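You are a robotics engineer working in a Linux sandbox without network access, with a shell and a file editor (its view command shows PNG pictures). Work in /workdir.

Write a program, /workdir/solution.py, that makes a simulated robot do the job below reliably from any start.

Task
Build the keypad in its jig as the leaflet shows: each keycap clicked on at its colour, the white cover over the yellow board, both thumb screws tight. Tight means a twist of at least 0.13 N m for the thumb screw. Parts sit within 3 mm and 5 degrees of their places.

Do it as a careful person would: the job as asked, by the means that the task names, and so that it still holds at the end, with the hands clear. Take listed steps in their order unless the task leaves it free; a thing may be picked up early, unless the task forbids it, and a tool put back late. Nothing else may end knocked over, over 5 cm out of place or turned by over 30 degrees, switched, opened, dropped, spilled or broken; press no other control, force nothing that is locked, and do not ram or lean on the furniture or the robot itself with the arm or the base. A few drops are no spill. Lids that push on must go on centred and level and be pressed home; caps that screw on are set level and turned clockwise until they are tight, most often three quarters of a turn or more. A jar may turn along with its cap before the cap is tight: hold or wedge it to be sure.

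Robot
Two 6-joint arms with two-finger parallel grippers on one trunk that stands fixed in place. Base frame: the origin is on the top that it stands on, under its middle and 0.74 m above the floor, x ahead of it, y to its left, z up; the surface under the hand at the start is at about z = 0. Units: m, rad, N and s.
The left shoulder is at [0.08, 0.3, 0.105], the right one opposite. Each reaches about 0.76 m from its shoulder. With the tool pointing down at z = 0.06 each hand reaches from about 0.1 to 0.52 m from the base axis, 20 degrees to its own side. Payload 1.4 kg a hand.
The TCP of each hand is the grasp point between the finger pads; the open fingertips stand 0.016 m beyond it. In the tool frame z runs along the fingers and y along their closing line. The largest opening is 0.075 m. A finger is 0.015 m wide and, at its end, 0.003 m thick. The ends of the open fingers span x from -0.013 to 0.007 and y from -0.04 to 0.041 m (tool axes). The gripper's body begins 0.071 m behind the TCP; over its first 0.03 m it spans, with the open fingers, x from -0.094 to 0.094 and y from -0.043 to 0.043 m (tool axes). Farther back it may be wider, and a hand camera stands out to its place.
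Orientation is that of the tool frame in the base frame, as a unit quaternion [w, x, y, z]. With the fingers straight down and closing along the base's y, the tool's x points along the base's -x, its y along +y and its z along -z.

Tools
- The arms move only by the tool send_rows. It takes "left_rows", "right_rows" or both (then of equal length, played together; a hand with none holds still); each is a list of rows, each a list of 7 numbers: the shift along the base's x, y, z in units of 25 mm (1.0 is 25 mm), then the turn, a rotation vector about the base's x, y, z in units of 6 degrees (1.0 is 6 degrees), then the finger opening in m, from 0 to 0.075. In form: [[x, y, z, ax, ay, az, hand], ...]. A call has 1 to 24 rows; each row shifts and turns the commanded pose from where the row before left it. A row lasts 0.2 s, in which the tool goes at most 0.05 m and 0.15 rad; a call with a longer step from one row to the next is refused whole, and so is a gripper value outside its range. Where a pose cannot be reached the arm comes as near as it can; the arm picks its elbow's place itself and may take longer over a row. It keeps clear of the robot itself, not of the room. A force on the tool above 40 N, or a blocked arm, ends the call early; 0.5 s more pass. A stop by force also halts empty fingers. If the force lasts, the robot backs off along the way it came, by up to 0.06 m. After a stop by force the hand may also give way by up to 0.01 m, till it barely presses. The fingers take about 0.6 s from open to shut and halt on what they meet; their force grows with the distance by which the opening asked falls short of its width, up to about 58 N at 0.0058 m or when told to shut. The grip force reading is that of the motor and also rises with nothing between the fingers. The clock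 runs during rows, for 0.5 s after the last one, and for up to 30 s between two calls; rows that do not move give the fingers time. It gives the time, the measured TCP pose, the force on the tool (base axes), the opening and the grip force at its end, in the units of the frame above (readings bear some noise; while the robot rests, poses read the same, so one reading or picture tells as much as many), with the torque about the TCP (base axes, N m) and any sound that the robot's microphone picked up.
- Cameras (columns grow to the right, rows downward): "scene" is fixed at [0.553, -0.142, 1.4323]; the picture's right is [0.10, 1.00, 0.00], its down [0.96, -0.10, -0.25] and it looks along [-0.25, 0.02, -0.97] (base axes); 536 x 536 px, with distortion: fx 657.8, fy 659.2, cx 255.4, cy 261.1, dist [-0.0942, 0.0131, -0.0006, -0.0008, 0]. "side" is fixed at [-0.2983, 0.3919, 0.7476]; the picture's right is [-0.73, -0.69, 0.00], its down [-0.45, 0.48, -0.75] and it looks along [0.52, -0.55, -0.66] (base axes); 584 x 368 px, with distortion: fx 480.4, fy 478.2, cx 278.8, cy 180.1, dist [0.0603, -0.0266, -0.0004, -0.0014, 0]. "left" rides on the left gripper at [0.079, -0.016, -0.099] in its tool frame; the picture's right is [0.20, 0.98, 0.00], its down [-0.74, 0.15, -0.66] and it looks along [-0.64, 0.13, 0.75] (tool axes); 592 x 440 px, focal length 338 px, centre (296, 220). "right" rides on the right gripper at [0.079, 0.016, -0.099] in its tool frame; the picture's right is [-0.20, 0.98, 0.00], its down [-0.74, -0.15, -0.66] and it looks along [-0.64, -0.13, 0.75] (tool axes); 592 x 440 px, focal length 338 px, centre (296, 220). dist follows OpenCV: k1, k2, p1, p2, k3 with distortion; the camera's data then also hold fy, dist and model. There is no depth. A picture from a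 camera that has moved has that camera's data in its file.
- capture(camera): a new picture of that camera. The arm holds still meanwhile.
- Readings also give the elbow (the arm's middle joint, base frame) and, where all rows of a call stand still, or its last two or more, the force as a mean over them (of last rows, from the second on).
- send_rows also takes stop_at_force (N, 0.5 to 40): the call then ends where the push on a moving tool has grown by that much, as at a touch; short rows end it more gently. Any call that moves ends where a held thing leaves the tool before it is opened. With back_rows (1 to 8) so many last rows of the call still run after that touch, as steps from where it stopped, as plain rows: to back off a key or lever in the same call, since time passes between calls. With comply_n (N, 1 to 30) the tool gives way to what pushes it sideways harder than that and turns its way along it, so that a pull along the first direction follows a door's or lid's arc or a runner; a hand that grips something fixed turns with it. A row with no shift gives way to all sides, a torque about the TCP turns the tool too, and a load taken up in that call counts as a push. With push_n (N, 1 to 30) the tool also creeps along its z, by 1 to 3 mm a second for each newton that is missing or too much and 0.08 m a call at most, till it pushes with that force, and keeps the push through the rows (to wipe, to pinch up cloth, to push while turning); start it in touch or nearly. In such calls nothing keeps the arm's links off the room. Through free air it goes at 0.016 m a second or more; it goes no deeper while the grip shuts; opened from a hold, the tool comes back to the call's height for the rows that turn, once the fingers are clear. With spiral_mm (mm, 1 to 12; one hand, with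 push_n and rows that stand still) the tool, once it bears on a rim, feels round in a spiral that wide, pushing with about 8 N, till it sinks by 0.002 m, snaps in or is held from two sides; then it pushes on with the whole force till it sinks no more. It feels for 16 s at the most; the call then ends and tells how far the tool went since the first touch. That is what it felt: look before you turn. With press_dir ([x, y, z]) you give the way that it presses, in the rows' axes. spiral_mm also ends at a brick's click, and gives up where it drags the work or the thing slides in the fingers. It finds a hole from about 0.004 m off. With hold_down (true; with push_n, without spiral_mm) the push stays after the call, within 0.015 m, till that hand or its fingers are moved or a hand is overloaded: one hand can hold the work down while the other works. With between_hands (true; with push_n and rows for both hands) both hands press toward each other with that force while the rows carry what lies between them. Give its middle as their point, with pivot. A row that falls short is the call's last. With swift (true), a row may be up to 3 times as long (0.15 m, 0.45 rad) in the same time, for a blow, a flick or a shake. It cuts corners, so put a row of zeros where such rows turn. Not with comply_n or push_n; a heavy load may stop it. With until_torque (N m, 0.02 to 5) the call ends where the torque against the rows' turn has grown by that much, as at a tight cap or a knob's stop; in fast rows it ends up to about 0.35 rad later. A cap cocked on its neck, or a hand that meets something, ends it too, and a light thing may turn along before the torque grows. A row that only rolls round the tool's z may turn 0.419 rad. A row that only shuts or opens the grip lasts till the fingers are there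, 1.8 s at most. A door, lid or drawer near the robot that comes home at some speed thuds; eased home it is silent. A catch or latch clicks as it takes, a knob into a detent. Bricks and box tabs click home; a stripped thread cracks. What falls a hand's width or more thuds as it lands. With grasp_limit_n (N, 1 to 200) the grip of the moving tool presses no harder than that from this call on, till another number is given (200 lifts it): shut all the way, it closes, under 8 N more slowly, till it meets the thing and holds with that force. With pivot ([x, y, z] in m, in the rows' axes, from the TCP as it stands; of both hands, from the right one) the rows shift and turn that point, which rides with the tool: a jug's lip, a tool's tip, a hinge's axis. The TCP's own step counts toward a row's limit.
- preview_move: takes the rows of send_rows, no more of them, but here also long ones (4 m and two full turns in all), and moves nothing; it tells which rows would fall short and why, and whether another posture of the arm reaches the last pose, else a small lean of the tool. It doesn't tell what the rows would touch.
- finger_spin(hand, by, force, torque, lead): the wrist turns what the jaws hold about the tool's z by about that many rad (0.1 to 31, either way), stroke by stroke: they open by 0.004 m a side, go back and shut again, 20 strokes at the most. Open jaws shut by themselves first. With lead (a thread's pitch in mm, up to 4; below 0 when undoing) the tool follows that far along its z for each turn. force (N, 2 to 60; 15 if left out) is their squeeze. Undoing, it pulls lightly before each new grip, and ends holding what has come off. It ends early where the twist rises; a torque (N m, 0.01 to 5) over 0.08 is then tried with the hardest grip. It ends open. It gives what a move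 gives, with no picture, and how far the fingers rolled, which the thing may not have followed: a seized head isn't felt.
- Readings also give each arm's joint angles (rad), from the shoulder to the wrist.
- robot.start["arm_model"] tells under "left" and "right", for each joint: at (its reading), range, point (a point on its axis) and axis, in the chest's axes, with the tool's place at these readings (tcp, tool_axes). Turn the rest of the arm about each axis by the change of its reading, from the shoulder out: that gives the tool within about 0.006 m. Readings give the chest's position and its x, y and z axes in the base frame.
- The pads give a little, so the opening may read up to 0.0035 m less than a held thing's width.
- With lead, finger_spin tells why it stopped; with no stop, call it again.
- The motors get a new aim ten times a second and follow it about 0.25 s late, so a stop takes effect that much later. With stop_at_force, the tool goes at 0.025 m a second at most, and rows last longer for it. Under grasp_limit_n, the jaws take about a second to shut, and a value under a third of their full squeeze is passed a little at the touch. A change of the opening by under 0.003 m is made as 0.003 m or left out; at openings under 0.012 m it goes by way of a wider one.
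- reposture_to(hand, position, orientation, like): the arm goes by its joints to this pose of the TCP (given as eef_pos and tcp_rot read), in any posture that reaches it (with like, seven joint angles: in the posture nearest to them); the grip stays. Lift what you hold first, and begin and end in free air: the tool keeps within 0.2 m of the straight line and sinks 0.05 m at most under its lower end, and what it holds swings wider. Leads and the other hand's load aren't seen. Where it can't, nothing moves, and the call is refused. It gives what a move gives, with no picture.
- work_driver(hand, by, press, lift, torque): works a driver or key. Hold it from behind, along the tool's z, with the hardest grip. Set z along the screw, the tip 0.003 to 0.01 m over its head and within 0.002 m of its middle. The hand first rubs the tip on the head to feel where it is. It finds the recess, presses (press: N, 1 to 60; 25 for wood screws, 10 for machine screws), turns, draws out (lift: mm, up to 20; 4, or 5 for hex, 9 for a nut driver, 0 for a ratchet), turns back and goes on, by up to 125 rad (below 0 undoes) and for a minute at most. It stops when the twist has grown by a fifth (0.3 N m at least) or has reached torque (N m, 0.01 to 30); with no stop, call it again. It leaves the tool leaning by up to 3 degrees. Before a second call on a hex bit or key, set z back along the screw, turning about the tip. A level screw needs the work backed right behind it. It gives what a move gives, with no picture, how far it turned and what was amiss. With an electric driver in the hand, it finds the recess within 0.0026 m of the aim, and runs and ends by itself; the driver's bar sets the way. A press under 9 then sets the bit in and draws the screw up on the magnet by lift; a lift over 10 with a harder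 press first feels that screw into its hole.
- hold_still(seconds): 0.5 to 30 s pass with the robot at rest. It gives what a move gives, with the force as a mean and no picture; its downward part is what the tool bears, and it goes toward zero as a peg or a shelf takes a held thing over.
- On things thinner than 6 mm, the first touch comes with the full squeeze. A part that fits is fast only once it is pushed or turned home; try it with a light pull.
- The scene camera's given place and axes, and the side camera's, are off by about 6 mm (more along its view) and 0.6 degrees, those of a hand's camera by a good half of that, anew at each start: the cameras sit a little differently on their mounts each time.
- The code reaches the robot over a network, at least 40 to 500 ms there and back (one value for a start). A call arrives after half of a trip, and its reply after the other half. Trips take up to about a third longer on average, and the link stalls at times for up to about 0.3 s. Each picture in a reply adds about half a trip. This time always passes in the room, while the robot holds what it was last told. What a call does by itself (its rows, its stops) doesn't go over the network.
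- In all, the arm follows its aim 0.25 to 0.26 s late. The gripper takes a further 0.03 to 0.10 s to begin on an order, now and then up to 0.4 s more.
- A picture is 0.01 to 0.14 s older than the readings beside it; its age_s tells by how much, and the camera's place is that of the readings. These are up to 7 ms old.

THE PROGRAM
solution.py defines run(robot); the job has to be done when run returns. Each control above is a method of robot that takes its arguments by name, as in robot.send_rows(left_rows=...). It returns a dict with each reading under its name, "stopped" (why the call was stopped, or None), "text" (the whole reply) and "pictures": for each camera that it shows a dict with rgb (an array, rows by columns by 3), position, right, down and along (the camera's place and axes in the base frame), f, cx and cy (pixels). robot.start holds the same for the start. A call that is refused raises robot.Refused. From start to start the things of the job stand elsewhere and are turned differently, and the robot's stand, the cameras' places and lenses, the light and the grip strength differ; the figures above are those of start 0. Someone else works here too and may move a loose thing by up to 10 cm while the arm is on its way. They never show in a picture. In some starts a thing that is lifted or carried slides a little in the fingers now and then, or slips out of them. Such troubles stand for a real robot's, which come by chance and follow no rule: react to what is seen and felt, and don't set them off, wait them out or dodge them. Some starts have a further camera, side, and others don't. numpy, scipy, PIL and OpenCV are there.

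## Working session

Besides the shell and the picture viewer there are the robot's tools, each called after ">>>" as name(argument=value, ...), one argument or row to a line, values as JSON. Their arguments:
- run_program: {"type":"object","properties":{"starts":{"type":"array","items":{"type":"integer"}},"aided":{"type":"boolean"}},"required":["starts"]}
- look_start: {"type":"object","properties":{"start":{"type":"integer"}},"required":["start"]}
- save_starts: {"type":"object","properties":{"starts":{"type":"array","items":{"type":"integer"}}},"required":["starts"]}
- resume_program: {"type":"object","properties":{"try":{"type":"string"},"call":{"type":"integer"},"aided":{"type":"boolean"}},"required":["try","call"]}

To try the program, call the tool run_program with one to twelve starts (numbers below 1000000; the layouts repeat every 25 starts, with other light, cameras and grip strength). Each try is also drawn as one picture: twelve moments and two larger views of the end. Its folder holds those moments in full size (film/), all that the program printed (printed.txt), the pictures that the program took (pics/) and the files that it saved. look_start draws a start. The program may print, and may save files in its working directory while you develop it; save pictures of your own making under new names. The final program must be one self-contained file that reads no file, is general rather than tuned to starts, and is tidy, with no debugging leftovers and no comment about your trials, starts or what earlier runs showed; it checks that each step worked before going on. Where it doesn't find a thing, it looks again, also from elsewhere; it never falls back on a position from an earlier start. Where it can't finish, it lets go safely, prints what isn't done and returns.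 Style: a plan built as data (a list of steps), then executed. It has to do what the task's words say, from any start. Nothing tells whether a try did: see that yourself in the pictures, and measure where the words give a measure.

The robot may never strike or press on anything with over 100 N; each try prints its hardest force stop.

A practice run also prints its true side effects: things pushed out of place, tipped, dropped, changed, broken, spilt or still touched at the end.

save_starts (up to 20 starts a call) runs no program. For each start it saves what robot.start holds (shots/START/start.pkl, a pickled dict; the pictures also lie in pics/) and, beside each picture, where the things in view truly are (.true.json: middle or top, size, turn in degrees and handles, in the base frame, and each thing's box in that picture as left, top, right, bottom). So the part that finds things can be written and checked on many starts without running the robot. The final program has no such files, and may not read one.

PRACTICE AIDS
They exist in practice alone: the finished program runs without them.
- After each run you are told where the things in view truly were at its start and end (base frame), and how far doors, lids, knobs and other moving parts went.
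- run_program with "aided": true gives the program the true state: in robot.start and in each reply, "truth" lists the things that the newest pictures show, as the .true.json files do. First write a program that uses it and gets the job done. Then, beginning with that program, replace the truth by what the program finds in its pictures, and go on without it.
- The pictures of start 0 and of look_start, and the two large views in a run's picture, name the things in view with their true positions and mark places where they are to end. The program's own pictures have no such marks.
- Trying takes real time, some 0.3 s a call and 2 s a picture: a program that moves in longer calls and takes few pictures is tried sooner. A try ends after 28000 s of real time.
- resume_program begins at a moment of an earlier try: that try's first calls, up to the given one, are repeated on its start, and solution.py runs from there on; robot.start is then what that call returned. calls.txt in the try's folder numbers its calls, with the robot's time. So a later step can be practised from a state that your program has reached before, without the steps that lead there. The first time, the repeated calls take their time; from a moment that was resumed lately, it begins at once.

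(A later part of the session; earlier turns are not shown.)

```bash
cd /workdir; cat src/80_job* src/90_run.py
```

```text
# ---------------------------------------------------------------- the job

SLIP = np.r_[0.001, 0.0003, 0.0003, np.radians([0.3, 1.0, 0.3])]
NARROW, LOOSE, TOUCH = 0.004, 0.034, 8
BESIDE = (0, 0.008)
PARTS = [CASE, BOARD, COVER, SCREW, SCREW] + [CAPS[colour] for colour, _, _ in KEYS]
RINGS = [(0.2, 0.15, 0.0), (0.22, 0.1, 0.25), (0.14, 0.15, -0.6), (0.3, 0.15, 0.0)]
SWINGS = (-115, -82, -56, -28, 0, 25, 50, 85)
PECKS = np.array([(0, 0), (0, 0), (1, 0), (-1, 0), (0, 1), (0, -1), (0, 0), (2, 0), (-2, 0), (1, 1.5), (-1, -1.5),
                  (1, -1.5), (-1, 1.5)]) * MM


@dataclass
class Site:
    """Where a part goes on its base, how far above that it sticks if it misses the way in, and the push that seats it."""
    base: Kind
    at: np.ndarray
    ledge: float = 0.0
    force: float = TOUCH
    clicks: bool = False


def lookout(arm, swing, radius=0.19, height=0.15, pitch=0.0):
    """Joint readings for looking at the table from about that height; the swing, in degrees, counts outward."""
    for z in height - np.arange(4) * 0.01:
        joints = joints_for(arm.side, pose_of(arm.side, (np.radians(swing) * SIDES[arm.side], radius, z, np.pi + pitch, 0, 0)))
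        if arm.slack(joints) > 0.045:
            break
    return joints


def misfit(thing, T):
    """How far the thing's ends are from where pose T puts them: across, and up."""
    ends = [(0.0 if thing.kind.round else 0.09 * end, 0, 0) for end in ENDS]
    offsets = apply(thing.place, ends) - apply(T, ends)
    return norm(offsets[:, :2], axis=1).max(), offsets[:, 2].max()


class Job:
    def __init__(self, robot):
        self.robot = robot
        self.arms = [Arm(robot, side) for side in SIDES]
        self.overview = FixedCamera(robot, "scene", self.arms)
        self.world = World([*self.arms, self.overview])
        self.views, self.table, self.bare, self.unsure, self.misses = [], None, None, False, []
        self.bulk = np.vstack([apply(T, BULK[n].corners)[:, :2] for arm in self.arms
                               for n, T in enumerate(arm.frames(arm.joints)) if n in BULK] + [(-0.25, -0.3), (-0.25, 0.3)])

    def place(self, site):
        return self.world.of(site.base)[0].T @ site.at

    # ------------------------------------------------ getting about

    def room(self, arm):
        """Beyond the table's edge there may be a wall, except behind the robot and where it stood at the start."""
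        return Room(self.world, arm, self.other(arm), np.vstack([self.table, self.bulk]))

    def other(self, arm):
        return self.arms[arm is self.arms[0]]

    def travel(self, arm, joints, then=()):
        """Go to these joint readings by a clear way, if the robot can also go on to the readings in then."""
        self.park(self.other(arm))
        load = [load_points(arm.held.kind, arm.held.grip), arm.held] if arm.held else []
        stops = self.room(arm).route(arm.joints, joints, max(arm.opening, arm.width), *load)
        if not stops or not arm.accepts([*stops, *then]):
            arm.refused += then
            raise Refusal(f"the {arm.side} arm has no clear way")
        arm.away = True
        for stop in stops:
            arm.go(stop)

    def park(self, arm):
        if arm.away:
            self.travel(arm, arm.parked)
            arm.away = False

    def approach(self, arm, kind, T):
        """Go to above tool pose T."""
        self.travel(arm, arm.joints_at(above(kind, T)), [arm.joints_at(T)])

    # ------------------------------------------------ looking

    def calibrate(self):
        """Find where the hands' cameras truly sit."""
        pictures = self.robot.start["pictures"]
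        self.views = [self.overview.view_of(pictures["scene"])]
        for arm in self.arms:
            arm.calibrate(pictures[arm.side])
            self.views.append(arm.view_of(pictures[arm.side]))
        return True

    def survey(self):
        """Look over the table with both hands, choose where they park, and find the jig and the leaflet."""
        world, views = self.world, self.views
        for arm in self.arms:
            arm.opening = NARROW
            arm.go(lookout(arm, np.degrees(arm.joints[0]) * SIDES[arm.side]))
        for arm in self.arms:
            for swing, radius in ((-82, 0.21), (-58, 0.19), (-30, 0.19), (0, 0.19)):
                arm.go(lookout(arm, swing, radius))
                views.append(arm.capture())
            arm.parked = arm.joints
        for eye in (*self.arms, self.overview):
            eye.hue = table_hue(world, [view for view in views if view.eye is eye])
        self.table = Overhead(world, views, 0).table()
        for arm in self.arms:
            for swing in range(10, 60, 10):
                if self.room(arm).gaps(lookout(arm, swing), 0.03).min() < 0.012:
                    break
                arm.parked = lookout(arm, swing)
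            arm.go(arm.parked)
            views.append(arm.capture())
        views.append(self.overview.capture())
        self.table = Overhead(world, views, 0).table()
        if search(world, views, [JIG], within(self.table, CELLS) > 0.02):
            raise Trouble("the jig is not to be seen")
        overhead = Overhead(world, views, 0)
        self.table = overhead.table()
        world.add(LEAFLET, overhead.leaflet(world.of(JIG)[0])[1], doubt(5, 0.2, 0.05, 1))
        return True

    def find_parts(self):
        if not self.take_stock(self.views):
            self.seek(RINGS[1:], self.views, fallen=False)
        self.views = []
        return True

    def missing(self):
        return list((Counter(PARTS) - Counter(thing.kind for thing in self.world.things)).elements())

    def take_stock(self, views, fallen=False):
        """Find the missing parts in these views, and the free table; tells whether all parts are accounted for."""
        world, known = self.world, list(self.world.things)
        misses = sum(norm(CELLS - place, axis=-1) < 0.015 for place in self.misses)
        allowed = (within(self.table, CELLS) > 0.012) & (misses < 2)
        for askew, small in product((False, True)[:1 + fallen], (False, True)):
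            wanted = [kind for kind in self.missing() if kind.round == small]
            wanted += [BLOCK] * (SCREW in self.missing() and not (world.of(BLOCK) or small or askew))
            search(world, views, wanted, allowed, askew)
        for thing in (thing for thing in world.things[:] if thing not in known):
            thing.vague = fallen and thing.kind.round
            under = [rest for rest in world.of(REST) if norm(rest.T[:2, 3] - thing.T[:2, 3]) < 0.04]
            if thing.kind is BOARD and abs(thing.T[2, 3] - RAISED) < 0.002 and not under:
                for rest in world.of(REST):
                    world.forget(rest)
                world.add(REST, flat(*thing.T[:2, 3], heading(thing.T)), doubt(1, 0.2, 0.05, 1))
        self.bare = (Overhead(world, views, 0).bare > 0.6) | footprints(world.things, 0.02)
        return not self.missing()

    def glance(self, arm, joints):
        """A list with the view from these joint readings, or an empty one if the arm can't get there."""
        if arm.slack(joints) > 0.04 and self.room(arm).gaps(joints, max(arm.opening, 0.03)).min() > 0.008:
            with suppress(Refusal):
                self.travel(arm, joints)
                return [arm.capture()]
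        return []

    def seek(self, rings=RINGS, views=(), fallen=True):
        """Look over the table again, from more and more places, until all loose things are accounted for."""
        world, views = self.world, list(views)
        for n, ring in enumerate(rings):
            for arm in self.arms:
                arm.opening = 0.0 if arm.held else NARROW
                for swing in SWINGS if n else SWINGS[1:-1]:
                    views += self.glance(arm, lookout(arm, swing, *ring))
                self.park(arm)
            views.append(self.overview.capture())
            bare = Overhead(world, views, 0).bare > 0.6
            for thing in [thing for thing in world.things if thing.kind in (*PARTS, BLOCK) and not (thing.fitted or thing.holder)]:
                if bare[footprints([thing])].mean() > 0.4 and evidence(world, views, thing) < 0.5:
                    world.forget(thing)
            if self.take_stock(views, fallen):
                break
        self.unsure = False

    def inspect(self, thing):
        """Look at a round thing from up to three sides, to tell how it stands or lies."""
        kind, views, spot = thing.kind, [], thing.T if upright(thing.T) else flat(*thing.middle[:2])
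        ways = [(cost, self.room(arm), hold) for cost, hold in holds(kind) for arm in self.arms]
        for grasp in grasps(ways, thing, spot)[:3]:
            arm = grasp.room.arm
            arm.opening = LOOSE
            for yaw in np.radians([0, 120, -120, 75, -75, 180, 40, -40]):
                if len(views) < 3:
                    views += self.glance(arm, arm.joints_at(above(kind, spot @ flat(0, 0, yaw) @ inverse(spot) @ grasp.T)))
            if views:
                break
        thing.vague = False
        if views and identify(self.world, views, thing) < 0.6:
            self.miss(thing)

    def look(self, arm):
        """Correct the beliefs about the held thing and those near the hand by a new picture; tells which were seen."""
        world, view, seen = self.world, arm.capture(), []
        if arm.held and any(world.observe_held(view, arm.held, SLIP * more, least).score >= least
                            for more, least in ((1, 0.5), (4, 0.75), (10, 0.75))[:3 - arm.held.kind.round]):
            seen.append(arm.held)
        for thing in sorted(world.things, key=lambda thing: -thing.kind.shape.radius):
            near = norm(thing.T[:3, 3] - arm.T[:3, 3]) < 0.12 + thing.kind.shape.radius
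            plain = thing.kind not in (LEAFLET, REST) and not (thing.fitted and thing.kind in CAPS.values())
            if near and plain and not thing.holder and world.observe(view, thing).score > 0.5:
                seen.append(thing)
        return seen

    def lose(self, thing):
        self.world.forget(thing)
        self.unsure = True

    def miss(self, thing):
        self.misses.append(thing.middle[:2])
        self.lose(thing)
        raise Trouble(f"the {thing.kind.name} is not where it was")

    # ------------------------------------------------ handling

    def pick(self, thing, grasp):
        arm, kind, hold = grasp.room.arm, thing.kind, grasp.hold
        thing.T = grasp.T @ inverse(hold)  # A round thing's frame is spun to suit the hold.
        roomy = grasp.room.gaps(arm.joints_at(grasp.T), kind.width + WIDE, without=thing).min() > 0.005
        arm.opening = kind.width + (WIDE if roomy else SPARE)
        self.approach(arm, kind, grasp.T)
        arm.refused.append(arm.joints_at(grasp.T))  # Unless this hold works, the next try takes another.
        for _ in range(2):
            self.world.loosen(thing, doubt(1.5, 0, 0, 0.7 if not kind.round else 3 * (abs(thing.T[2, 2]) < 0.9)))
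            if thing not in self.look(arm):
                self.miss(thing)
            if norm(difference(above(kind, thing.T @ hold), arm.T)[:2]) < 0.004:
                break
            arm.move(above(kind, thing.T @ hold))
        T = thing.T @ hold
        if not arm.accepts([arm.joints_at(T)]):
            raise Refusal(f"the {arm.side} arm can't get down to the {kind.name}")
        if arm.lower(above(kind, T), T, TOUCH, 0.12) and arm.T[2, 3] > T[2, 3] + 0.003:
            self.unsure = True
            raise Trouble(f"the fingers met something on the way to the {kind.name}")
        if arm.settle(T) > 0.0045:
            raise Refusal(f"the {arm.side} arm does not get down to the {kind.name}")
        if apply(T, UP * TIP)[2] < 0.002:  # Only tips that slide on the table catch the edge of a thin thing.
            arm.lower(T, shifted(T, -0.003 * UP), 20, 0.1)
        arm.grip(0.0)
        if not arm.grips(kind):
            arm.grip(kind.width + SPARE)
            thing.vague = kind.round
            raise Trouble(f"the fingers missed the {kind.name}")
        arm.refused.pop()
        thing.holder, arm.held, thing.grip = arm, thing, inverse(arm.T) @ thing.T
        thing.grip[1, 3] = 0
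        arm.move(above(kind, arm.T), 0.2)
        if thing not in self.look(arm) and not kind.round:
            arm.lower(arm.T, shifted(T, -0.005 * UP), TOUCH, 0.08)
            self.let_go(arm)
            raise Trouble(f"the {kind.name} is not seen in the fingers")

    def put(self, thing, site, grasp):
        """Bring the held thing down on the site, feeling for the way in until it is seated, and let go."""
        arm, kind = thing.holder, thing.kind
        spin = inverse(self.place(site)) @ grasp.T @ thing.grip
        lead_in = site.ledge + 0.003

        def over(height, aside=(0, 0)):
            T = self.place(site) @ spin @ inverse(thing.grip)
            return shifted(T, UP * height + aside[0] * np.cross(T[:3, 1], UP) + aside[1] * T[:3, 1])

        def press(aside, force):
            if not arm.lower(over(lead_in, aside), over(-0.004 - force / 1500, aside), force, 0.03):
                arm.relax()

        self.approach(arm, kind, grasp.T)
        self.look(arm)
        arm.heard = ""
        if kind is SCREW and site.ledge:  # Its depth is all that tells that it is in, so first touch down beside the hole.
            arm.move(over(lead_in, BESIDE), 0.2)
            press(BESIDE, TOUCH)
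            self.feel(thing, site, site.ledge)
        for n, aside in enumerate(PECKS):
            for _ in range(3 * bool(site.ledge)):
                arm.move(over(lead_in), 0.2)
                self.world.loosen(self.world.of(site.base)[0], doubt(0.1, 0, 0, 0.03) * (site.base is not JIG))
                self.look(arm)
                if misfit(thing, self.place(site))[0] < 0.002:
                    break
            if not site.ledge:
                arm.move(over(0.008), 0.2)
            press(aside, site.force + 8 * (site.clicks and n > 0))
            if self.seated(thing, site):
                return self.let_go(arm)
            if kind.round:
                self.feel(thing, site, 0.0015)
        arm.refused.append(arm.joints_at(grasp.T))
        raise Trouble(f"the {kind.name} does not go home")

    def seated(self, thing, site):
        """Whether the held thing has gone home."""
        if not thing.kind.round:
            self.look(thing.holder)
        height = misfit(thing, self.place(site))[1]
        if not site.ledge and height > 0.01:
            self.unsure = True
            raise Trouble(f"something lies where the {thing.kind.name} was to be set down")
        return "snap" in thing.holder.heard if site.clicks else not site.ledge or height < site.ledge / 2.5

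    def feel(self, thing, site, lowest):
        """The held thing bears on the site, between that height and the ledge: correct its grip, most along the line of sight."""
        arm, height = thing.holder, misfit(thing, self.place(site))[1]
        up, sight = arm.T[2, :3], unit(apply(thing.grip, UP * thing.kind.level) - arm.mount[:3, 3])
        way = 0.05 * up + sight * (sight @ up)
        thing.grip = shifted(thing.grip, way / (way @ up) * np.clip(np.clip(height, lowest, site.ledge) - height, -0.005, 0.005))

    def let_go(self, arm):
        thing, place = arm.held, arm.held.place
        thing.holder = arm.held = None
        arm.grip(thing.kind.width + SPARE)
        thing.vague = not upright(place)
        self.world.relocate(thing, place if thing.vague else flat(*place[:2, 3], heading(place), place[2, 3]),
                            doubt(1, 1, 0.3, 0.01 if thing.kind.round else 0.5))
        arm.move(above(thing.kind, arm.T), 0.2)

    def rest(self, thing, T):
        """Take it that the thing lies at the height of pose T."""
        self.world.relocate(thing, flat(*thing.T[:2, 3], heading(thing.T), T[2, 3]),
                            doubt(0.7, 0.2, 0.05, 0.01 if thing.kind.round else 0.3))

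    def set_down(self, thing, place, grasp):
        self.put(thing, Site(JIG, inverse(self.world.of(JIG)[0].T) @ place), grasp)
        if not thing.vague:
            self.rest(thing, place)
        thing.vague |= thing.kind is SCREW

    def fit(self, kind, site):
        """Do the next leg in bringing a loose part of this kind to its site; tells whether it is seated there."""
        world = self.world
        if self.unsure or all(thing.fitted for thing in world.of(kind)):
            self.seek()
        goal, loose = self.place(site), [thing for thing in world.of(kind) if not thing.fitted]
        if not loose:
            raise Trouble(f"no {kind.name} is to be seen")
        thing = min(loose, key=lambda thing: (not thing.holder, norm(thing.T[:3, 3] - goal[:3, 3])))
        if thing.vague:
            self.inspect(thing)
        leg = plan_move([self.room(arm) for arm in self.arms], thing, goal, lambda: free_spots(world, thing, self.table, self.bare))
        if not leg:
            for arm in self.arms:
                arm.refused.clear()
            self.unsure = not thing.holder
            raise Trouble(f"there is no way to bring the {kind.name} to its place")
        take, place, put = leg
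        arm = take.room.arm
        if not thing.holder:
            self.pick(thing, take)
        elif place is not goal:
            self.set_down(thing, place, put)
        elif kind.round:
            self.put(thing, site, put)
            world.relocate(thing, self.place(site), doubt(1, 0.5, 0.05, 0.01))
            thing.fitted = True
        else:
            self.put(thing, site, put)
            self.look(arm)
            if max(misfit(thing, self.place(site))) < 0.0025:
                self.rest(thing, self.place(site))
                thing.fitted = True
        return thing.fitted

    def stroke_range(self, screw, T):
        """The arm, and the poses of its tool, for the longest clear clockwise stroke on the screw at T."""
        strokes = []
        for room in map(self.room, self.arms):
            poses = T @ SPINS @ next(holds(SCREW))[1]
            rolls = joints_for(room.arm.side, poses)[:, 5]
            run = []
            for n in np.argsort(rolls):
                cost = room.cost(screw, poses[n], LOOSE) if -1.3 < rolls[n] < 1.45 else np.inf
                run = (run + [(cost, poses[n])])[-11:] if cost < 6 else []
                if len(run) > 2:
                    strokes.append((np.mean([cost for cost, _ in run]) + 30 / len(run), room.arm, [T for _, T in run]))
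        if not strokes:
            raise Trouble("there is no room to turn the thumb screw")
        return min(strokes, key=lambda stroke: stroke[0])[1:]

    def tighten(self, kind, site):
        """Turn the screw at this site, stroke by stroke, until two strokes running end at the full twist."""
        goal = self.place(site)
        screw = next((thing for thing in self.world.of(kind) if thing.fitted and misfit(thing, goal)[0] < 0.01), None)
        if not screw:
            self.fit(kind, site)
            return False
        arm, poses = self.stroke_range(screw, shifted(goal, -0.0015 * UP))
        angle = min((len(poses) - 1) * 2 * np.pi / len(SPINS), 2.55)
        arm.opening = LOOSE
        self.approach(arm, kind, poses[0])
        self.look(arm)
        T = arm.centred(shifted(poses[0], (screw.T - goal)[:3, 3] * (1, 1, 0) + (self.place(site) - goal)[2, 3] * UP), angle)
        if arm.lower(above(kind, T), T, TOUCH, 0.12) and arm.T[2, 3] > T[2, 3] + 0.003:
            raise Trouble("the fingers met something on the way to the thumb screw")
        ends = ["", ""]
        while not all("twist" in end for end in ends[-2:]):
            if len(ends) * angle > 70:
                raise Trouble("the thumb screw does not get tight")
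            arm.move(T, 1.0)
            arm.settle(T)
            ends.append(arm.spin(angle))
            screw.turned += angle * (not ends[-1])
            if all("hold nothing" in end for end in ends[-2:]):
                self.lose(screw)
                raise Trouble("the thumb screw is not in its hole")
        arm.grip(LOOSE)
        arm.move(above(kind, arm.T))
        if screw.turned < 12:
            raise Trouble("the thumb screw binds before it is down")
        return True

    def clear(self):
        for arm in self.arms:
            self.park(arm)
        return True

    # ------------------------------------------------ when things go wrong

    def recover(self):
        """Note what has been dropped, and lift the hands out of the work."""
        for arm in self.arms:
            if arm.held and not arm.grips(arm.held.kind):
                self.lose(arm.held)
                arm.held = None
            height = arm.T[2, 3]
            if arm.away and height < 0.08:
                with suppress(Trouble, self.robot.Refused):
                    arm.go(self.room(arm).raised(arm.joints, min(height + 0.035, 0.085)), 0.2, True)

    def give_up(self):
        """Set down what is held on the nearest free spot, and take the hands away."""
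        for arm in self.arms:
            with suppress(Trouble, self.robot.Refused):
                thing = arm.held
                spots = free_spots(self.world, thing, self.table, self.bare)[0] if thing else []
                for spot in sorted(spots, key=lambda spot: norm(spot[:2, 3] - arm.T[:2, 3]))[:300]:
                    found = grasps([(0.0, self.room(arm), inverse(thing.grip))], thing, spot)
                    if found:
                        self.set_down(thing, spot, found[0])
                        break
            with suppress(Trouble, self.robot.Refused):
                self.park(arm)

    def carry_out(self, skill, arguments):
        """Work at one step until its skill finds it done; tells whether it came to that."""
        patience = 120
        while patience > 0:
            try:
                if skill(self, *arguments):
                    return True
                patience -= 3
            except (Trouble, self.robot.Refused) as trouble:
                print("Trouble:", trouble)
                self.recover()
                patience -= 2 if isinstance(trouble, Refusal) else 14
        return False


# Each step: what it is, the skill that does it, and the skill's arguments.
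HOLES = {name: Site(COVER, flat(x, 0, 0, 0.0165), 0.0065) for name, x in (("first", -0.106), ("second", 0.106))}
PLAN = [
    ("check the cameras", Job.calibrate, ()),
    ("find the jig", Job.survey, ()),
    ("find the parts", Job.find_parts, ()),
    ("set the case into the jig", Job.fit, (CASE, Site(JIG, flat(0, 0, 0, 0.008), 0.008, 14))),
    ("set the board onto its pins", Job.fit, (BOARD, Site(CASE, flat(0, 0, 0, 0.018), 0.0055, 9))),
    *((f"click on a {colour} keycap", Job.fit, (CAPS[colour], Site(BOARD, flat(x * MM, y * MM, 0, 0.0056), 0.0048, 18, True)))
      for colour, x, y in KEYS),
    ("put on the cover", Job.fit, (COVER, Site(CASE, flat(0, 0, 0, 0.012), 0.0066, 10))),
    *((f"put in the {name} thumb screw", Job.fit, (SCREW, site)) for name, site in HOLES.items()),
    *((f"tighten the {name} thumb screw", Job.tighten, (SCREW, site)) for name, site in HOLES.items()),
    ("take the hands away", Job.clear, ()),
]


def run(robot):
    job = Job(robot)
    for n, (name, skill, arguments) in enumerate(PLAN):
        if not job.carry_out(skill, arguments):
            job.give_up()
            print("Not done:", "; ".join(step[0] for step in PLAN[n:]))
            return
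    print("The keypad is built.")
```

```bash
cd /workdir; cat src/20_shapes* src/30_vision*
```

```text
# ---------------------------------------------------------------- shapes

COLOURS = dict(
    wood=(192, 163, 132), plate=(125, 125, 125), guide=(55, 85, 145), stop=(180, 48, 42),
    case=(72, 72, 76), floor=(55, 55, 59), brass=(170, 125, 35), hole=(45, 38, 32),
    yellow=(210, 162, 20), white=(222, 218, 212), steel=(135, 130, 126), stem=(205, 198, 182),
    red=(190, 50, 45), green=(48, 135, 65), blue=(48, 85, 175), orange=(222, 115, 38),
    black=(40, 38, 38), mint=(60, 160, 90), finger=(48, 45, 42), paper=(215, 206, 185),
    metal=(135, 130, 126))
COLOURS.update({name + " shade": np.multiply(colour, 0.3) for name, colour in COLOURS.items()})
GLARE = dict(yellow=(235, 228, 215), case=(140, 140, 142), floor=(105, 105, 108), steel=(240, 238, 235), metal=(205, 202, 196))
PALETTES = np.array([list({**COLOURS, **shiny}.values()) for shiny in ({}, GLARE, dict(metal=(66, 64, 60)))], float)
MATERIAL = {name: i for i, name in enumerate(COLOURS)}
SLABS = unit(np.array([(np.cos(a), np.sin(a), 0) for a in np.arange(8) * np.pi / 4]
                      + [UP, -UP, (0, 265, 96.5), (0, -265, 96.5)]))


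def box(x, y, length, width, low, high, corner=0.0):
    """The corners of an upright block, with its vertical edges rounded."""
    steps = np.radians([0, 45, 90] if corner else [45])
    outline = [(x + sx * (length / 2 - corner + corner * np.cos(a)), y + sy * (width / 2 - corner + corner * np.sin(a)))
               for sx in (-1, 1) for sy in (-1, 1) for a in steps]
    return np.array([(u, v, z) for u, v in outline for z in (low, high)])


def lathe(x, y, *rings, sides=20):
    """The corners of an upright round body, from its (diameter, height) rings."""
    angles = np.arange(sides) * 2 * np.pi / sides
    return np.array([(x + d / 2 * np.cos(a), y + d / 2 * np.sin(a), z) for d, z in rings for a in angles])


class Shape:
    """Convex solids, given as (corners in mm, material), with sample points along their edges."""

    def __init__(self, solids, spacing=2.5):
        solids = self.solids = list(solids)
        self.planes, self.balls, self.materials = [], [], []
        self.corners = np.vstack([corners for corners, _ in solids]) * MM
        self.radius, self.span = norm(self.corners, axis=1).max(), norm(self.corners[:, :2], axis=1).max()
        self.bounds = np.array([(corners * MM @ SLABS.T).max(0) for corners, _ in solids if np.ptp(corners[:, 2]) > 0.3])
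        ends, share, normals, first = [], [], [], 0
        for corners, material in solids:
            hull = ConvexHull(corners * MM)
            middle = corners.mean(0) * MM
            self.planes.append(np.unique(hull.equations.round(7), axis=0))
            self.balls.append((middle, norm(corners * MM - middle, axis=1).max()))
            self.materials.append(MATERIAL[material])
            thin = np.ptp(corners[:, 2]) < 0.3
            for face, others in enumerate(hull.neighbors):
                for k, other in enumerate(others):
                    a, b = hull.equations[face, :3], hull.equations[other, :3]
                    if other < face or a @ b > 0.9999 or (thin and max(a[2], b[2]) < 0.9):
                        continue
                    i, j = np.delete(hull.simplices[face], k)
                    count = max(1, round(norm(corners[i] - corners[j]) / spacing))
                    for t in (np.arange(count) + 0.5) / count:
                        ends.append((first + i, first + j))
                        share.append(t)
                        normals.append((a, b))
            first += len(corners)
        self.palettes = PALETTES[[0] + [n for n in (1, 2) if (PALETTES[n] != PALETTES[0])[self.materials].any()]]
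        self.ends, self.share, self.normals = np.array(ends), np.array(share)[:, None], np.array(normals)
        a, b = self.corners[self.ends[:, 0]], self.corners[self.ends[:, 1]]
        self.points, self.tangents = a + (b - a) * self.share, unit(b - a)
        self.sharp = (self.normals[:, 0] * self.normals[:, 1]).sum(1) < 0.6

    def distance(self, points):
        """A lower bound of how far each point is from the shape."""
        reach = points @ SLABS.T
        gaps = (reach - self.bounds.max(0)).max(1)
        near = gaps < 0.03
        gaps[near] = (reach[near, None] - self.bounds).max(2).min(1)
        return gaps

    def cast(self, eye, rays):
        """Distance, material (-1 for none) and normal of what each unit ray meets first."""
        depth, material, normal = np.full(len(rays), np.inf), np.full(len(rays), -1), np.tile(UP, (len(rays), 1))
        for planes, (middle, radius), paint in zip(self.planes, self.balls, self.materials):
            near = np.flatnonzero((middle - eye) @ (middle - eye) - (rays @ (middle - eye)) ** 2 <= radius ** 2)
            if not len(near):
                continue
            slope = rays[near] @ planes[:, :3].T
            reach = -(planes[:, :3] @ eye + planes[:, 3]) / np.where(slope == 0, 1e-12, slope)
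            entry = np.where(slope < 0, reach, -np.inf)
            face, enter = entry.argmax(1), entry.max(1)
            hit = (enter < np.where(slope < 0, np.inf, reach).min(1)) & (enter > 0) & (enter < depth[near])
            near = near[hit]
            depth[near], material[near], normal[near] = enter[hit], paint, planes[face[hit], :3]
        return depth, material, normal


# ---------------------------------------------------------------- pictures

OPPONENT = np.array([[0.17, 0.22, 0.11], [0.8, -0.8, 0.0], [0.35, 0.35, -0.7]])


def tone(rgb):
    """Brightness and two hues; differences of it do not depend on the light's strength or cast."""
    return np.log(rgb + 14.0) @ OPPONENT.T


def likeness(seen, expected):
    return 2 * (seen * expected).sum(-1) / ((seen ** 2).sum(-1) + (expected ** 2).sum(-1) + 1e-9)


class View:
    """A picture with its lens and its camera's pose."""

    def __init__(self, picture):
        self.rgb = np.ascontiguousarray(picture["rgb"], np.uint8)
        axes = np.array([picture["right"], picture["down"], picture["along"]], float).T
        self.T = pose(picture["position"], Rotation.from_matrix(axes).as_matrix())
        self.focal = np.array([picture["f"], picture.get("fy", picture["f"])])
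        self.centre = np.array([picture["cx"], picture["cy"]]) - 0.5
        self.dist = np.array(picture.get("dist", np.zeros(5)), float)
        self.free = np.zeros(self.rgb.shape[:2], np.uint8)
        self.free[3:-3, 3:-3] = 1

    def pixels(self, points):
        """Where points, given in the camera's axes, show."""
        xy = np.clip(points[..., :2] / np.maximum(points[..., 2:], 1e-3), -9, 9)
        if self.dist.any():
            k1, k2, p1, p2, k3 = self.dist
            x, y, r2 = xy[..., 0], xy[..., 1], np.minimum((xy ** 2).sum(-1), 2.5)
            gain = 1 + r2 * (k1 + r2 * (k2 + r2 * k3))
            xy = np.stack([x * gain + 2 * p1 * x * y + p2 * (r2 + 2 * x * x),
                           y * gain + p1 * (r2 + 2 * y * y) + 2 * p2 * x * y], -1)
        return xy * self.focal + self.centre

    def shows(self, pixels):
        u, v = np.moveaxis(np.rint(pixels).astype(int), -1, 0)
        return self.free[np.clip(v, 0, self.free.shape[0] - 1), np.clip(u, 0, self.free.shape[1] - 1)] > 0

    def sample(self, pixels):
        grid = pixels.reshape(len(pixels), -1, 2).astype(np.float32)
        colours = cv2.remap(self.rgb, grid, None, cv2.INTER_LINEAR, borderMode=cv2.BORDER_REPLICATE)
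        return np.float32(colours).reshape(pixels.shape[:-1] + (3,))

    def tones(self):
        return cv2.transform(cv2.log(np.float32(cv2.GaussianBlur(self.rgb, (0, 0), 1.1)) + 14), OPPONENT)

    def hide(self, points):
        """Leave out the part of the picture that these points, in the camera's axes, span."""
        if (points[:, 2] > 0).any():
            outline = cv2.convexHull(self.pixels(points).round().astype(np.int32))
            cv2.fillConvexPoly(self.free, outline, 0)
            cv2.polylines(self.free, [outline], True, 0, 6)


def render(view, scene, rays, palettes=PALETTES[:1]):
    """Depth and the possible tones along rays, in a scene of (shape, pose in the camera's axes) on the table."""
    depth, facing, paint = np.full(len(rays), np.inf), np.ones(len(rays)), np.full(len(rays), MATERIAL["wood"])
    behind, mirror = paint.copy(), np.zeros(len(rays), bool)
    for shape, T in scene:
        near = np.flatnonzero(norm(np.cross(rays, T[:3, 3]), axis=1) <= shape.radius)
        if len(near):
            far, material, normal = shape.cast(inverse(T)[:3, 3], rays[near] @ T[:3, :3])
            first = far < depth[near]
            near = near[first]
            depth[near], paint[near], facing[near] = far[first], material[first], normal[first] @ (view.T @ T)[2, :3]
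            # Metal that doesn't face up mirrors what lies behind it, or else the table.
            mirror = (paint == MATERIAL["metal"]) & (facing < 0.22)
            behind = np.where(mirror, behind, paint)
    paints = (behind, np.where(mirror, MATERIAL["wood"], paint))[:1 + mirror.any()]
    light = np.where(mirror, 0.85, 0.62 + 0.38 * facing.clip(0))
    return depth, tone(np.concatenate([palettes[:, each] for each in paints]) * light[:, None])


class Outline:
    """The edges that a shape at a pose (in the camera's axes) should show, with their changes of colour."""

    def __init__(self, view, shape, T, others=(), gap=1.5, most=600):
        self.view, eye = view, inverse(T)[:3, 3]
        facing = ((eye - shape.points)[:, None] * shape.normals).sum(-1) > 0
        seen = apply(T, shape.points)
        index = np.flatnonzero(((facing[:, 0] != facing[:, 1]) | (facing.all(1) & shape.sharp))
                               & (seen[:, 2] > 0.02) & view.shows(view.pixels(seen)))
        index = index[np.random.default_rng(0).permutation(len(index))[:3 * most]]
        rays, far = unit(seen[index]), norm(seen[index], axis=1)
        across = np.cross(rays, shape.tangents[index] @ T[:3, :3].T)
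        side = across / (norm(across, axis=1, keepdims=True) + 1e-9) * gap / view.focal[0]
        depth, tones = render(view, [*others, (shape, T)], np.vstack([rays, unit(rays + side), unit(rays - side)]),
                              shape.palettes)
        (own, *beside), (_, one, other) = np.split(depth, 3), np.split(tones, 3, axis=1)
        keep = np.flatnonzero((own > far - 0.0004) & (np.minimum(*beside) > far - 0.012)
                              & (norm(one - other, axis=2)[0] > 0.12) & (norm(across, axis=1) > 0.25))[:most]
        self.changes = (one - other)[:, keep, None]
        self.strength = norm(self.changes[0, :, 0], axis=1)
        self.points, self.tangents = shape.points[index[keep]], shape.tangents[index[keep]]
        self.side = (side * far[:, None])[keep] @ T[:3, :3]

    def project(self, T):
        """The pixels of the edge points and the normals of the edges there."""
        at, ahead, beside = (self.view.pixels(apply(T, self.points + d)) for d in (0, self.tangents * 1e-4, self.side))
        normal = unit((ahead - at)[:, ::-1] * [1, -1] + 1e-12)
        return at, normal * np.sign(((beside - at) * normal).sum(1))[:, None]

    def search(self, T, reach):
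        """For each point: how far along its normal the picture has such an edge, and how alike that is."""
        at, normal = self.project(T)
        steps, rows = np.arange(-reach - 2, reach + 3), np.arange(len(at))
        line = at[:, None] + steps[:, None] * normal[:, None]
        along = (normal[:, ::-1] * [1, -1])[:, None]
        profile = sum(self.view.sample(line + k * along) for k in (-0.8, 0.8)) / 2
        ahead, behind = (profile[:, 3:-1] + profile[:, 4:]) / 2, (profile[:, 1:-3] + profile[:, :-4]) / 2
        alike = likeness(tone(ahead) - tone(behind), self.changes)
        weights = (self.changes @ OPPONENT) / ((ahead + behind) / 2 + 14)
        slope = profile[:, 2:] - profile[:, :-2]
        before, here, after = ((s * weights).sum(-1) for s in (slope[:, :-2], slope[:, 1:-1], slope[:, 2:]))
        alike *= (here >= before) & (here > after) & (here > 0) & self.view.shows(line[:, 2:-2])
        best = (alike.max(0) * np.exp(-0.5 * (steps[2:-2] / reach) ** 2)).argmax(1)
        chosen = alike[:, rows, best].argmax(0), rows, best
        alike, before, here, after = alike[chosen], before[chosen], here[chosen], after[chosen]
        offset = steps[2:-2][best] + np.clip(0.5 * (before - after) / np.minimum(before - 2 * here + after, -1e-9), -1, 1)
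        return at, normal, offset, np.where(alike > 0.3, alike, 0)

    def gradient(self, T, normal):
        """How a nudge of the pose moves each point along its normal, in pixels."""
        points = apply(T, self.points)
        pull = normal * self.view.focal / points[:, 2:]
        pull = np.c_[pull, -(pull * points[:, :2]).sum(1) / points[:, 2]]
        return np.c_[pull, np.cross(points - T[:3, 3], pull)]


@dataclass
class Fit:
    T: np.ndarray
    information: np.ndarray
    score: float = 0.0
    count: int = 0
    sought: int = 0


def fit(view, shape, T, prior, others=(), reaches=(8, 5, 3, 2, 2), expected=None):
    """Refine a shape's pose in the camera's axes; the score is the share of its edges that are found."""
    expected = T if expected is None else expected
    for n, reach in enumerate(reaches):
        if n in (0, len(reaches) - 2):
            outline = Outline(view, shape, T, others)
        if len(outline.points) < 8:
            return Fit(T, np.zeros((6, 6)))
        _, normal, offset, alike = outline.search(T, reach)
        J, step = outline.gradient(T, normal), np.zeros(6)
        trust = alike * np.minimum(outline.strength / 0.5, 1) * min(1.0, 150 / len(alike)) / 0.6 ** 2
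        for scale in (reach / 1.5, reach / 2.5, reach / 3.5, reach / 3.5):
            weight = trust / (1 + ((offset - J @ step) / scale) ** 2) ** 2
            information = J.T @ (J * weight[:, None])
            step = np.linalg.solve(information + prior, J.T @ (weight * offset) + prior @ difference(expected, T))
        T = nudged(T, step)
    found = (alike > 0) & (abs(offset - J @ step) < 1.0)
    strength = np.minimum(outline.strength, 0.6)
    return Fit(T, information, float(strength @ found / strength.sum()), int(found.sum()), len(found))


def best_shifts(view, shape, T, reach, others=()):
    """Slide the shape's outline over the picture: the pose where it matches best, and how well."""
    outline = Outline(view, shape, T, others, gap=2.0, most=160)
    if len(outline.points) < 8:
        return T, 0.0
    tones, (at, normal) = view.tones(), outline.project(T)
    steps = np.arange(-reach, reach + 1, 2.0)
    shifts = np.stack(np.meshgrid(steps, steps), -1).reshape(-1, 2)
    grid = (at[:, None] + shifts).astype(np.float32)
    one, other = (cv2.remap(tones, grid + np.float32(k * normal[:, None]), None, cv2.INTER_LINEAR,
                            borderMode=cv2.BORDER_REPLICATE) for k in (2.5, -2.5))
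    alike = likeness(one - other, np.float32(outline.changes)).max(0).clip(0) ** 2
    score = np.where(view.shows(grid), alike, 0.1).mean(0)
    best = (score * (1 - 0.15 * (shifts ** 2).sum(1) / reach ** 2)).argmax()
    middle = apply(T, outline.points).mean(0)
    goal = middle + np.r_[shifts[best] / view.focal * middle[2], 0]
    return pose(rotation=turn(np.cross(unit(middle), unit(goal)))) @ T, float(score[best])
```

```bash
cd /workdir; cat dev/debug.py dev/trace.py dev/run1.py dev/lg.sh dev/ck.py dev/mk.sh; for r in runs/035_*; do echo "$r: $(grep -c . $r/log.txt) lines; $(tail -1 $r/calls.txt | cut -c1-80)"; grep Trouble $r/printed.txt | sort | uniq -c | sort -rn | cut -c1-150; done
```

```text
# ---- dev only
import pickle as _pk, time as _time, os as _os
np.set_printoptions(precision=1,suppress=True,linewidth=200)
DBG=dict(n=0,calls=0)
def fmt(T): return f'[{T[0,3]*1e3:.1f} {T[1,3]*1e3:.1f} {T[2,3]*1e3:.1f} yaw {np.degrees(heading(T)):.1f} tilt {np.degrees(tilt(T)):.1f}]'
def six(d): return f'{d[:3]*1e3}{np.degrees(d[3:])}'
def dbg_draw(view,shape,T,others,label):
    if not hasattr(view,'dbg'):
        view.dbg=cv2.resize((255*(view.rgb/255)**0.8).astype(np.uint8)[:,:,::-1],None,fx=2,fy=2,interpolation=cv2.INTER_CUBIC); view.lines=0
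    o=Outline(view,shape,T,others,most=1500)
    if len(o.points):
        at,n,off,al=o.search(T,2)
        for p,f,a in zip(at,off,al):
            q=(p+0.5)*2-0.5; cv2.circle(view.dbg,(int(q[0]*16),int(q[1]*16)),14,(0,255,0) if a>0 and abs(f)<1 else (255,0,255),-1,cv2.LINE_AA,4)
    view.lines+=1; cv2.putText(view.dbg,label,(5,26*view.lines),0,0.8,(0,0,255),2)
    _os.makedirs('dbg',exist_ok=True); cv2.imwrite(f'dbg/{getattr(view,"n",0):03d}.jpg',view.dbg)
_match=World.match
def _m(self,view,thing,T,cov):
    f=_match(self,view,thing,T,cov)
    if not DBG.get('quiet'): dbg_draw(view,thing.kind.shape,f.T,self.scene(view,thing),f'{getattr(view,"n",0)} {thing.kind.name} {f.score:.2f} {f.count}')
    return f
World.match=_m
for _c in (Arm,FixedCamera):
    def _wrap(f):
        def g(self):
            v=f(self); v.n=DBG['calls']; return v
        return g
    _c.capture=_wrap(_c.capture)
class Spy:
    def __init__(s,r): s.r=r; s.start=r.start; s.Refused=r.Refused; s.truth=r.start.get('truth')
    def __getattr__(s,k):
        def f(**kw):
            o=getattr(s.r,k)(**kw); DBG['calls']+=1; s.truth=o.get('truth',s.truth); s.last=o
            if k!='capture':
                extra={x:o[x] for x in o if not x.startswith(('left_','right_','chest','left joints','right joints')) and x not in('clock','text','truth','pictures','stops so far') and not x.startswith('stopped in') and o[x] is not None}
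                if extra: print('   call',DBG['calls'],k,extra)
            return o
        return f
import io as _io
class _P(_pk.Pickler):
    def persistent_id(s,o):
        if isinstance(o,Spy): return 'robot'
        if isinstance(o,Kind): return 'K:'+o.name
        if isinstance(o,type) and globals().get(o.__name__) is o and o.__module__==__name__: return 'C:'+o.__name__
class _U(_pk.Unpickler):
    def persistent_load(s,p):
        if p=='robot': return s.robot
        if p[:2]=='C:': return globals()[p[2:]]
        return {k.name:k for k in list(globals().values())+list(CAPS.values()) if isinstance(k,Kind)}[p[2:]]
def save_ck(obj):
    with open(f'ck{DBG["calls"]:04d}.pkl','wb') as f: _P(f).dump(obj)
    print('CK',DBG['calls'])
def load_ck(robot,run,call):
    import glob
    u=_U(open(glob.glob(f'/workdir/runs/{run}*/ck{call:04d}.pkl')[0],'rb')); u.robot=Spy(robot); DBG['calls']=call
    return u.load()
REC=[]
_play=Arm.play
def _p(self,poses,still=1,**o):
    q0,a0=self.joints,self.aim; r=_play(self,poses,still,**o)
    REC.append(dict(side=self.side,q0=q0,a0=a0,q=self.joints,aim=self.aim,F=self.force,M=np.array(self.reply[self.side+'_wrist_torque']),o=o,n=len(poses),call=DBG['calls'],want=getattr(self,'_want',None))); self._want=None
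    with open('rec.pkl','wb') as f: _pk.dump(REC,f)
    return r
Arm.play=_p
_cmd=Arm.line
def _c2(self,a,j,*r,**k): self._want=j; return _cmd(self,a,j,*r,**k)
Arm.line=_c2
# ---- dev only: tracing of the job
def log(*a):
    with open('log.txt','a') as f: print(f'{DBG["calls"]:4d}',*a,file=f)
def _spy_get(s,k):
    def f(**kw):
        if DBG['calls']>DBG.get('cap',1200): raise RuntimeError('call cap')
        try: o=getattr(s.r,k)(**kw)
        except s.Refused as e: DBG['calls']+=1; log('   REFUSED',k,e); raise
        DBG['calls']+=1; s.last=o
        if k=='capture': s.truth=o.get('truth')
        if k=='preview_move':
            if 'every row' not in o['text']: log('   preview',o['text'][:300].replace('\n',' / '))
        elif k!='capture':
            DBG['clock']=o['clock']
            extra={x:o[x] for x in o if not x.startswith(('left_','right_','chest','left joints','right joints')) and x not in('clock','text','truth','pictures','stops so far') and not x.startswith('stopped in') and o[x] is not None}
            if extra: log('   call',k,extra)
        return o
    return f
Spy.__getattr__=_spy_get
def _wrapm(cls,name,before=None,after=None):
    f=getattr(cls,name)
    def g(self,*a,**k):
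        if before: before(self,*a,**k)
        r=f(self,*a,**k)
        if after: after(self,r,*a,**k)
        return r
    g.__name__=name; setattr(cls,name,g)
SC=[]
def _oa(self,r,view,thing,*a,**k):
    if r.sought: SC.append(f'{thing.kind.name[:5]}{"*" if thing.holder else ""} {r.score:.2f}')
_wrapm(World,'observe',None,_oa); _wrapm(World,'observe_held',None,_oa)
def _true(job,thing):
    tr=job.robot.truth
    if not tr: return
    tr=tr['things'] if isinstance(tr,dict) else tr
    key={'case':'keypad case','board':'keypad board','cover':'keypad cover'}.get(thing.kind.name,thing.kind.name)
    c=[t for t in tr if key in t['name']]
    if not c: return
    t=min(c,key=lambda t:norm(np.array(t['centre'])-thing.place[:3,3]))
    y=np.radians(t['yaw']); y=y if thing.kind.round or abs(wrap(y-heading(thing.place)))<1.6 else y+np.pi
    T=flat(*t['centre'][:2],y,t['centre'][2]-t['size'][2]/2)
    return (T@flat(-0.0065,0) if thing.kind is CASE else T),t['tilt']
def _off(job):
    t=DBG.get('thing'); s=DBG.get('site'); P=job.place(s)
    return six(difference(t.place,P@flat(0,0,heading(t.place)-heading(P) if t.kind.round else 0)))
def _la(self,r,arm,*a,**k):
    t=DBG.get('thing'); s=DBG.get('site'); x=''
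    if t is not None and s is not None:
        x='off '+_off(self)
        if s.base is not JIG and self.world.of(s.base):
            a,b=_true(self,t),_true(self,self.world.of(s.base)[0])
            if a and b: x+=f' TRUE {(a[0][:3,3]-(b[0]@s.at)[:3,3])*1e3} tilt {a[1]},{b[1]}'
    elif t is not None:
        a=_true(self,t); x=fmt(t.place)+(f' TRUE {fmt(a[0])} {a[1]}' if a else '')
    log('   look',' '.join(SC),x); SC.clear()
_wrapm(Job,'look',lambda s,*a,**k:SC.clear(),_la)
def _pb(self,thing,grasp):
    DBG['thing']=thing; DBG['site']=None
    log(' pick',thing.kind.name,fmt(thing.T),grasp.room.arm.side,f'cost {grasp.cost:.1f} lean {np.degrees(np.arcsin(grasp.T[2,0])):.0f}')
def _pa(self,r,thing,grasp): log('   grip',six(difference(thing.grip,inverse(inverse(thing.T)@grasp.T))),thing.holder.width)
_wrapm(Job,'pick',_pb,_pa)
def _qb(self,thing,site,grasp):
    DBG['thing']=thing; DBG['site']=site; log(' put',thing.kind.name,fmt(self.place(site)),site.ledge,f'cost {grasp.cost:.1f} tool x {grasp.T[:3,0].round(2).tolist()}')
_wrapm(Job,'put',_qb)
_wrapm(Job,'seated',lambda s,t,site: log('   contact',_off(s),t.holder.force),lambda s,r,t,site: log('   SEATED' if r else '   MISSED',t.kind.name,site.ledge))
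_wrapm(Arm,'lower',None,lambda s,r,a,b,*x: r or log('   lowered',six(difference(s.T,b)),s.force))
def _tb(self,kind,site):
    DBG['site']=site; DBG['thing']=min(self.world.of(kind),key=lambda t:norm(t.T[:3,3]-self.place(site)[:3,3]))
_wrapm(Job,'tighten',_tb)
_wrapm(Arm,'spin',lambda s,a: log('   spin from',(s.T[:3,3]-DBG['thing'].T[:3,3])*1e3,f'{s.side} by {a:.2f} q6 {s.joints[5]:.2f}'),lambda s,r,a: log('   spin to',(s.T[:3,3]-DBG['thing'].T[:3,3])*1e3,s.width,f'q6 {s.joints[5]:.2f}'))
_wrapm(Job,'take_stock',None,lambda s,r,*v: log('STOCK missing',[k.name for k in s.missing()],*[f'\n      {t.kind.name} {fmt(t.T)}' for t in s.world.things if not t.fitted]))
_wrapm(Job,'seek',lambda s,*a,**k: DBG.update(quiet=True),lambda s,*a,**k: DBG.update(quiet=False))
_id=identify
def identify(world,views,thing):
    q=DBG.get('quiet'); DBG['quiet']=True; r=_id(world,views,thing); DBG['quiet']=False
    for v in views: world.observe(v,thing,np.inf)
    DBG['quiet']=q; a=DBG.get('job') and _true(DBG['job'],thing)
    log('   IDENTIFY',thing.kind.name,f'{r:.2f} mid',thing.middle*1e3,'axis',thing.T[:3,2].round(2).tolist(),a and f'TRUE {fmt(a[0])} {a[1]}'); return r
_wrapm(World,'forget',lambda s,t: DBG.get('quiet') or log('   forget',t.kind.name))
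_wrapm(Room,'route',None,lambda s,r,*a,**k: (r is None or len(r)>3) and log('   route',r and len(r)))
_ge=gland_evidence
def gland_evidence(*a):
    r=_ge(*a); log('   gland',round(r,3)); return r
def run(robot):
    import traceback,resource
    RES=None
    SKIP=()
    job,first=load_ck(robot,*RES) if RES else (Job(Spy(robot)),0)
    DBG['job']=job
    for n,(name,skill,args) in list(enumerate(PLAN))[first:]:
        if any(s in name for s in SKIP): continue
        t0=_time.process_time(); log('STEP',name); DBG['quiet']=n<3; done=False
        try:
            done=job.carry_out(getattr(Job,skill.__name__),args)
            if not done: log('GIVE UP'); job.give_up()
        except Exception as e: log(traceback.format_exc()); print('EXC',repr(e))
        if not done: print('FAILED',name); break
        with open(f'ck{DBG["calls"]:04d}.pkl','wb') as f: _P(f).dump((job,n+1))
        log('CK',f'cpu {_time.process_time()-t0:.0f} clock {DBG.get("clock")}')
    print('calls',DBG['calls'],'cpu',int(_time.process_time()),'MB',resource.getrusage(0).ru_maxrss//1000)
_rec=Job.recover
def _r(self):
    import sys; log('TROUBLE',sys.exc_info()[1]); DBG['quiet']=False; return _rec(self)
Job.recover=_r
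#!/bin/bash
# usage: lg.sh RUNDIR from to  -> log lines between those call numbers, shortened
awk -v a=$2 -v b=$3 '$1+0>=a && $1+0<=b && $1 ~ /^[0-9]+$/' /workdir/runs/$1/log.txt | sed -E "s/stopped in row ([0-9]+) \((left|right) hand\): /r\1 /; s/the force on the tool changed by as much as was asked; the commanded pose now lies on the row's line, as far along as the tool got/FORCE/; s/call send_rows //; s/ +/ /g" | cut -c1-${4:-230}
import sys; sys.path.insert(0,'/workdir/dev')
from base import *
import pickle as _pk
class Dummy:
    class Refused(Exception): pass
class _U(_pk.Unpickler):
    def persistent_load(s,p):
        if p=='robot': return Dummy()
        if p[:2]=='C:': return globals()[p[2:]]
        return {k.name:k for k in list(globals().values())+list(CAPS.values()) if isinstance(k,Kind)}[p[2:]]
    def find_class(s,m,n):
        return globals()[n] if n in globals() and m not in('numpy','builtins') and not m.startswith('numpy') else super().find_class(m,n)
def ck(run,n=-1):
    fs=sorted(glob.glob(f'/workdir/runs/{run}/ck*.pkl')); f=fs[n] if abs(n)<30 else [x for x in fs if int(x[-8:-4])==n][0]
    return _U(open(f,'rb')).load()[0]
def picfiles(run):
    calls=[int(l.split()[0]) for l in open(f'/workdir/runs/{run}/calls.txt') if 'capture' in l and l.split()[0].isdigit()]
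    fs=[f for f in sorted(glob.glob(f'/workdir/runs/{run}/pics/*.png'),key=lambda f:int(os.path.basename(f).split('_')[0])) if not os.path.basename(f).startswith('000')]
    return dict(zip(calls,fs))
#!/bin/bash
# usage: mk.sh body.py  -> solution.py from the src parts plus a body
cd /workdir; cat src/[0-8]*.py "$@" > solution.py; python3 -m py_compile solution.py
runs/035_start101: 763 lines; 989 1723.7 s send_rows
     36 Trouble: the right arm has no clear way
     20 Trouble: the left arm has no clear way
      8 Trouble: the left arm does not get down to the case
      1 Trouble: the left arm stopped: stopped in row 1 (left hand): the arm was blocked (hand on the robot's body); the commanded pose is now the mea
      1 Trouble: the case slipped out of the fingers
      1 Trouble: the blue keycap slipped out of the fingers
runs/035_start143: 483 lines; 592 1237.2 s send_rows
     14 Trouble: the right arm has no clear way
runs/035_start150: 367 lines; 503 1227.8 s send_rows
      1 Trouble: the red keycap is not where it was
runs/035_start156: 353 lines; 438 1032.7 s send_rows
runs/035_start157: 345 lines; 453 975.8 s send_rows
runs/035_start161: 352 lines; 460 976.2 s send_rows
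runs/035_start162: 382 lines; 514 1079.2 s send_rows
runs/035_start164: 385 lines; 548 1106.2 s send_rows
      1 Trouble: the blue keycap slipped out of the fingers
runs/035_start165: 381 lines; 527 1332.0 s send_rows
      1 Trouble: the left arm does not get down to the red keycap
runs/035_start169: 397 lines; 539 1104.7 s send_rows
```

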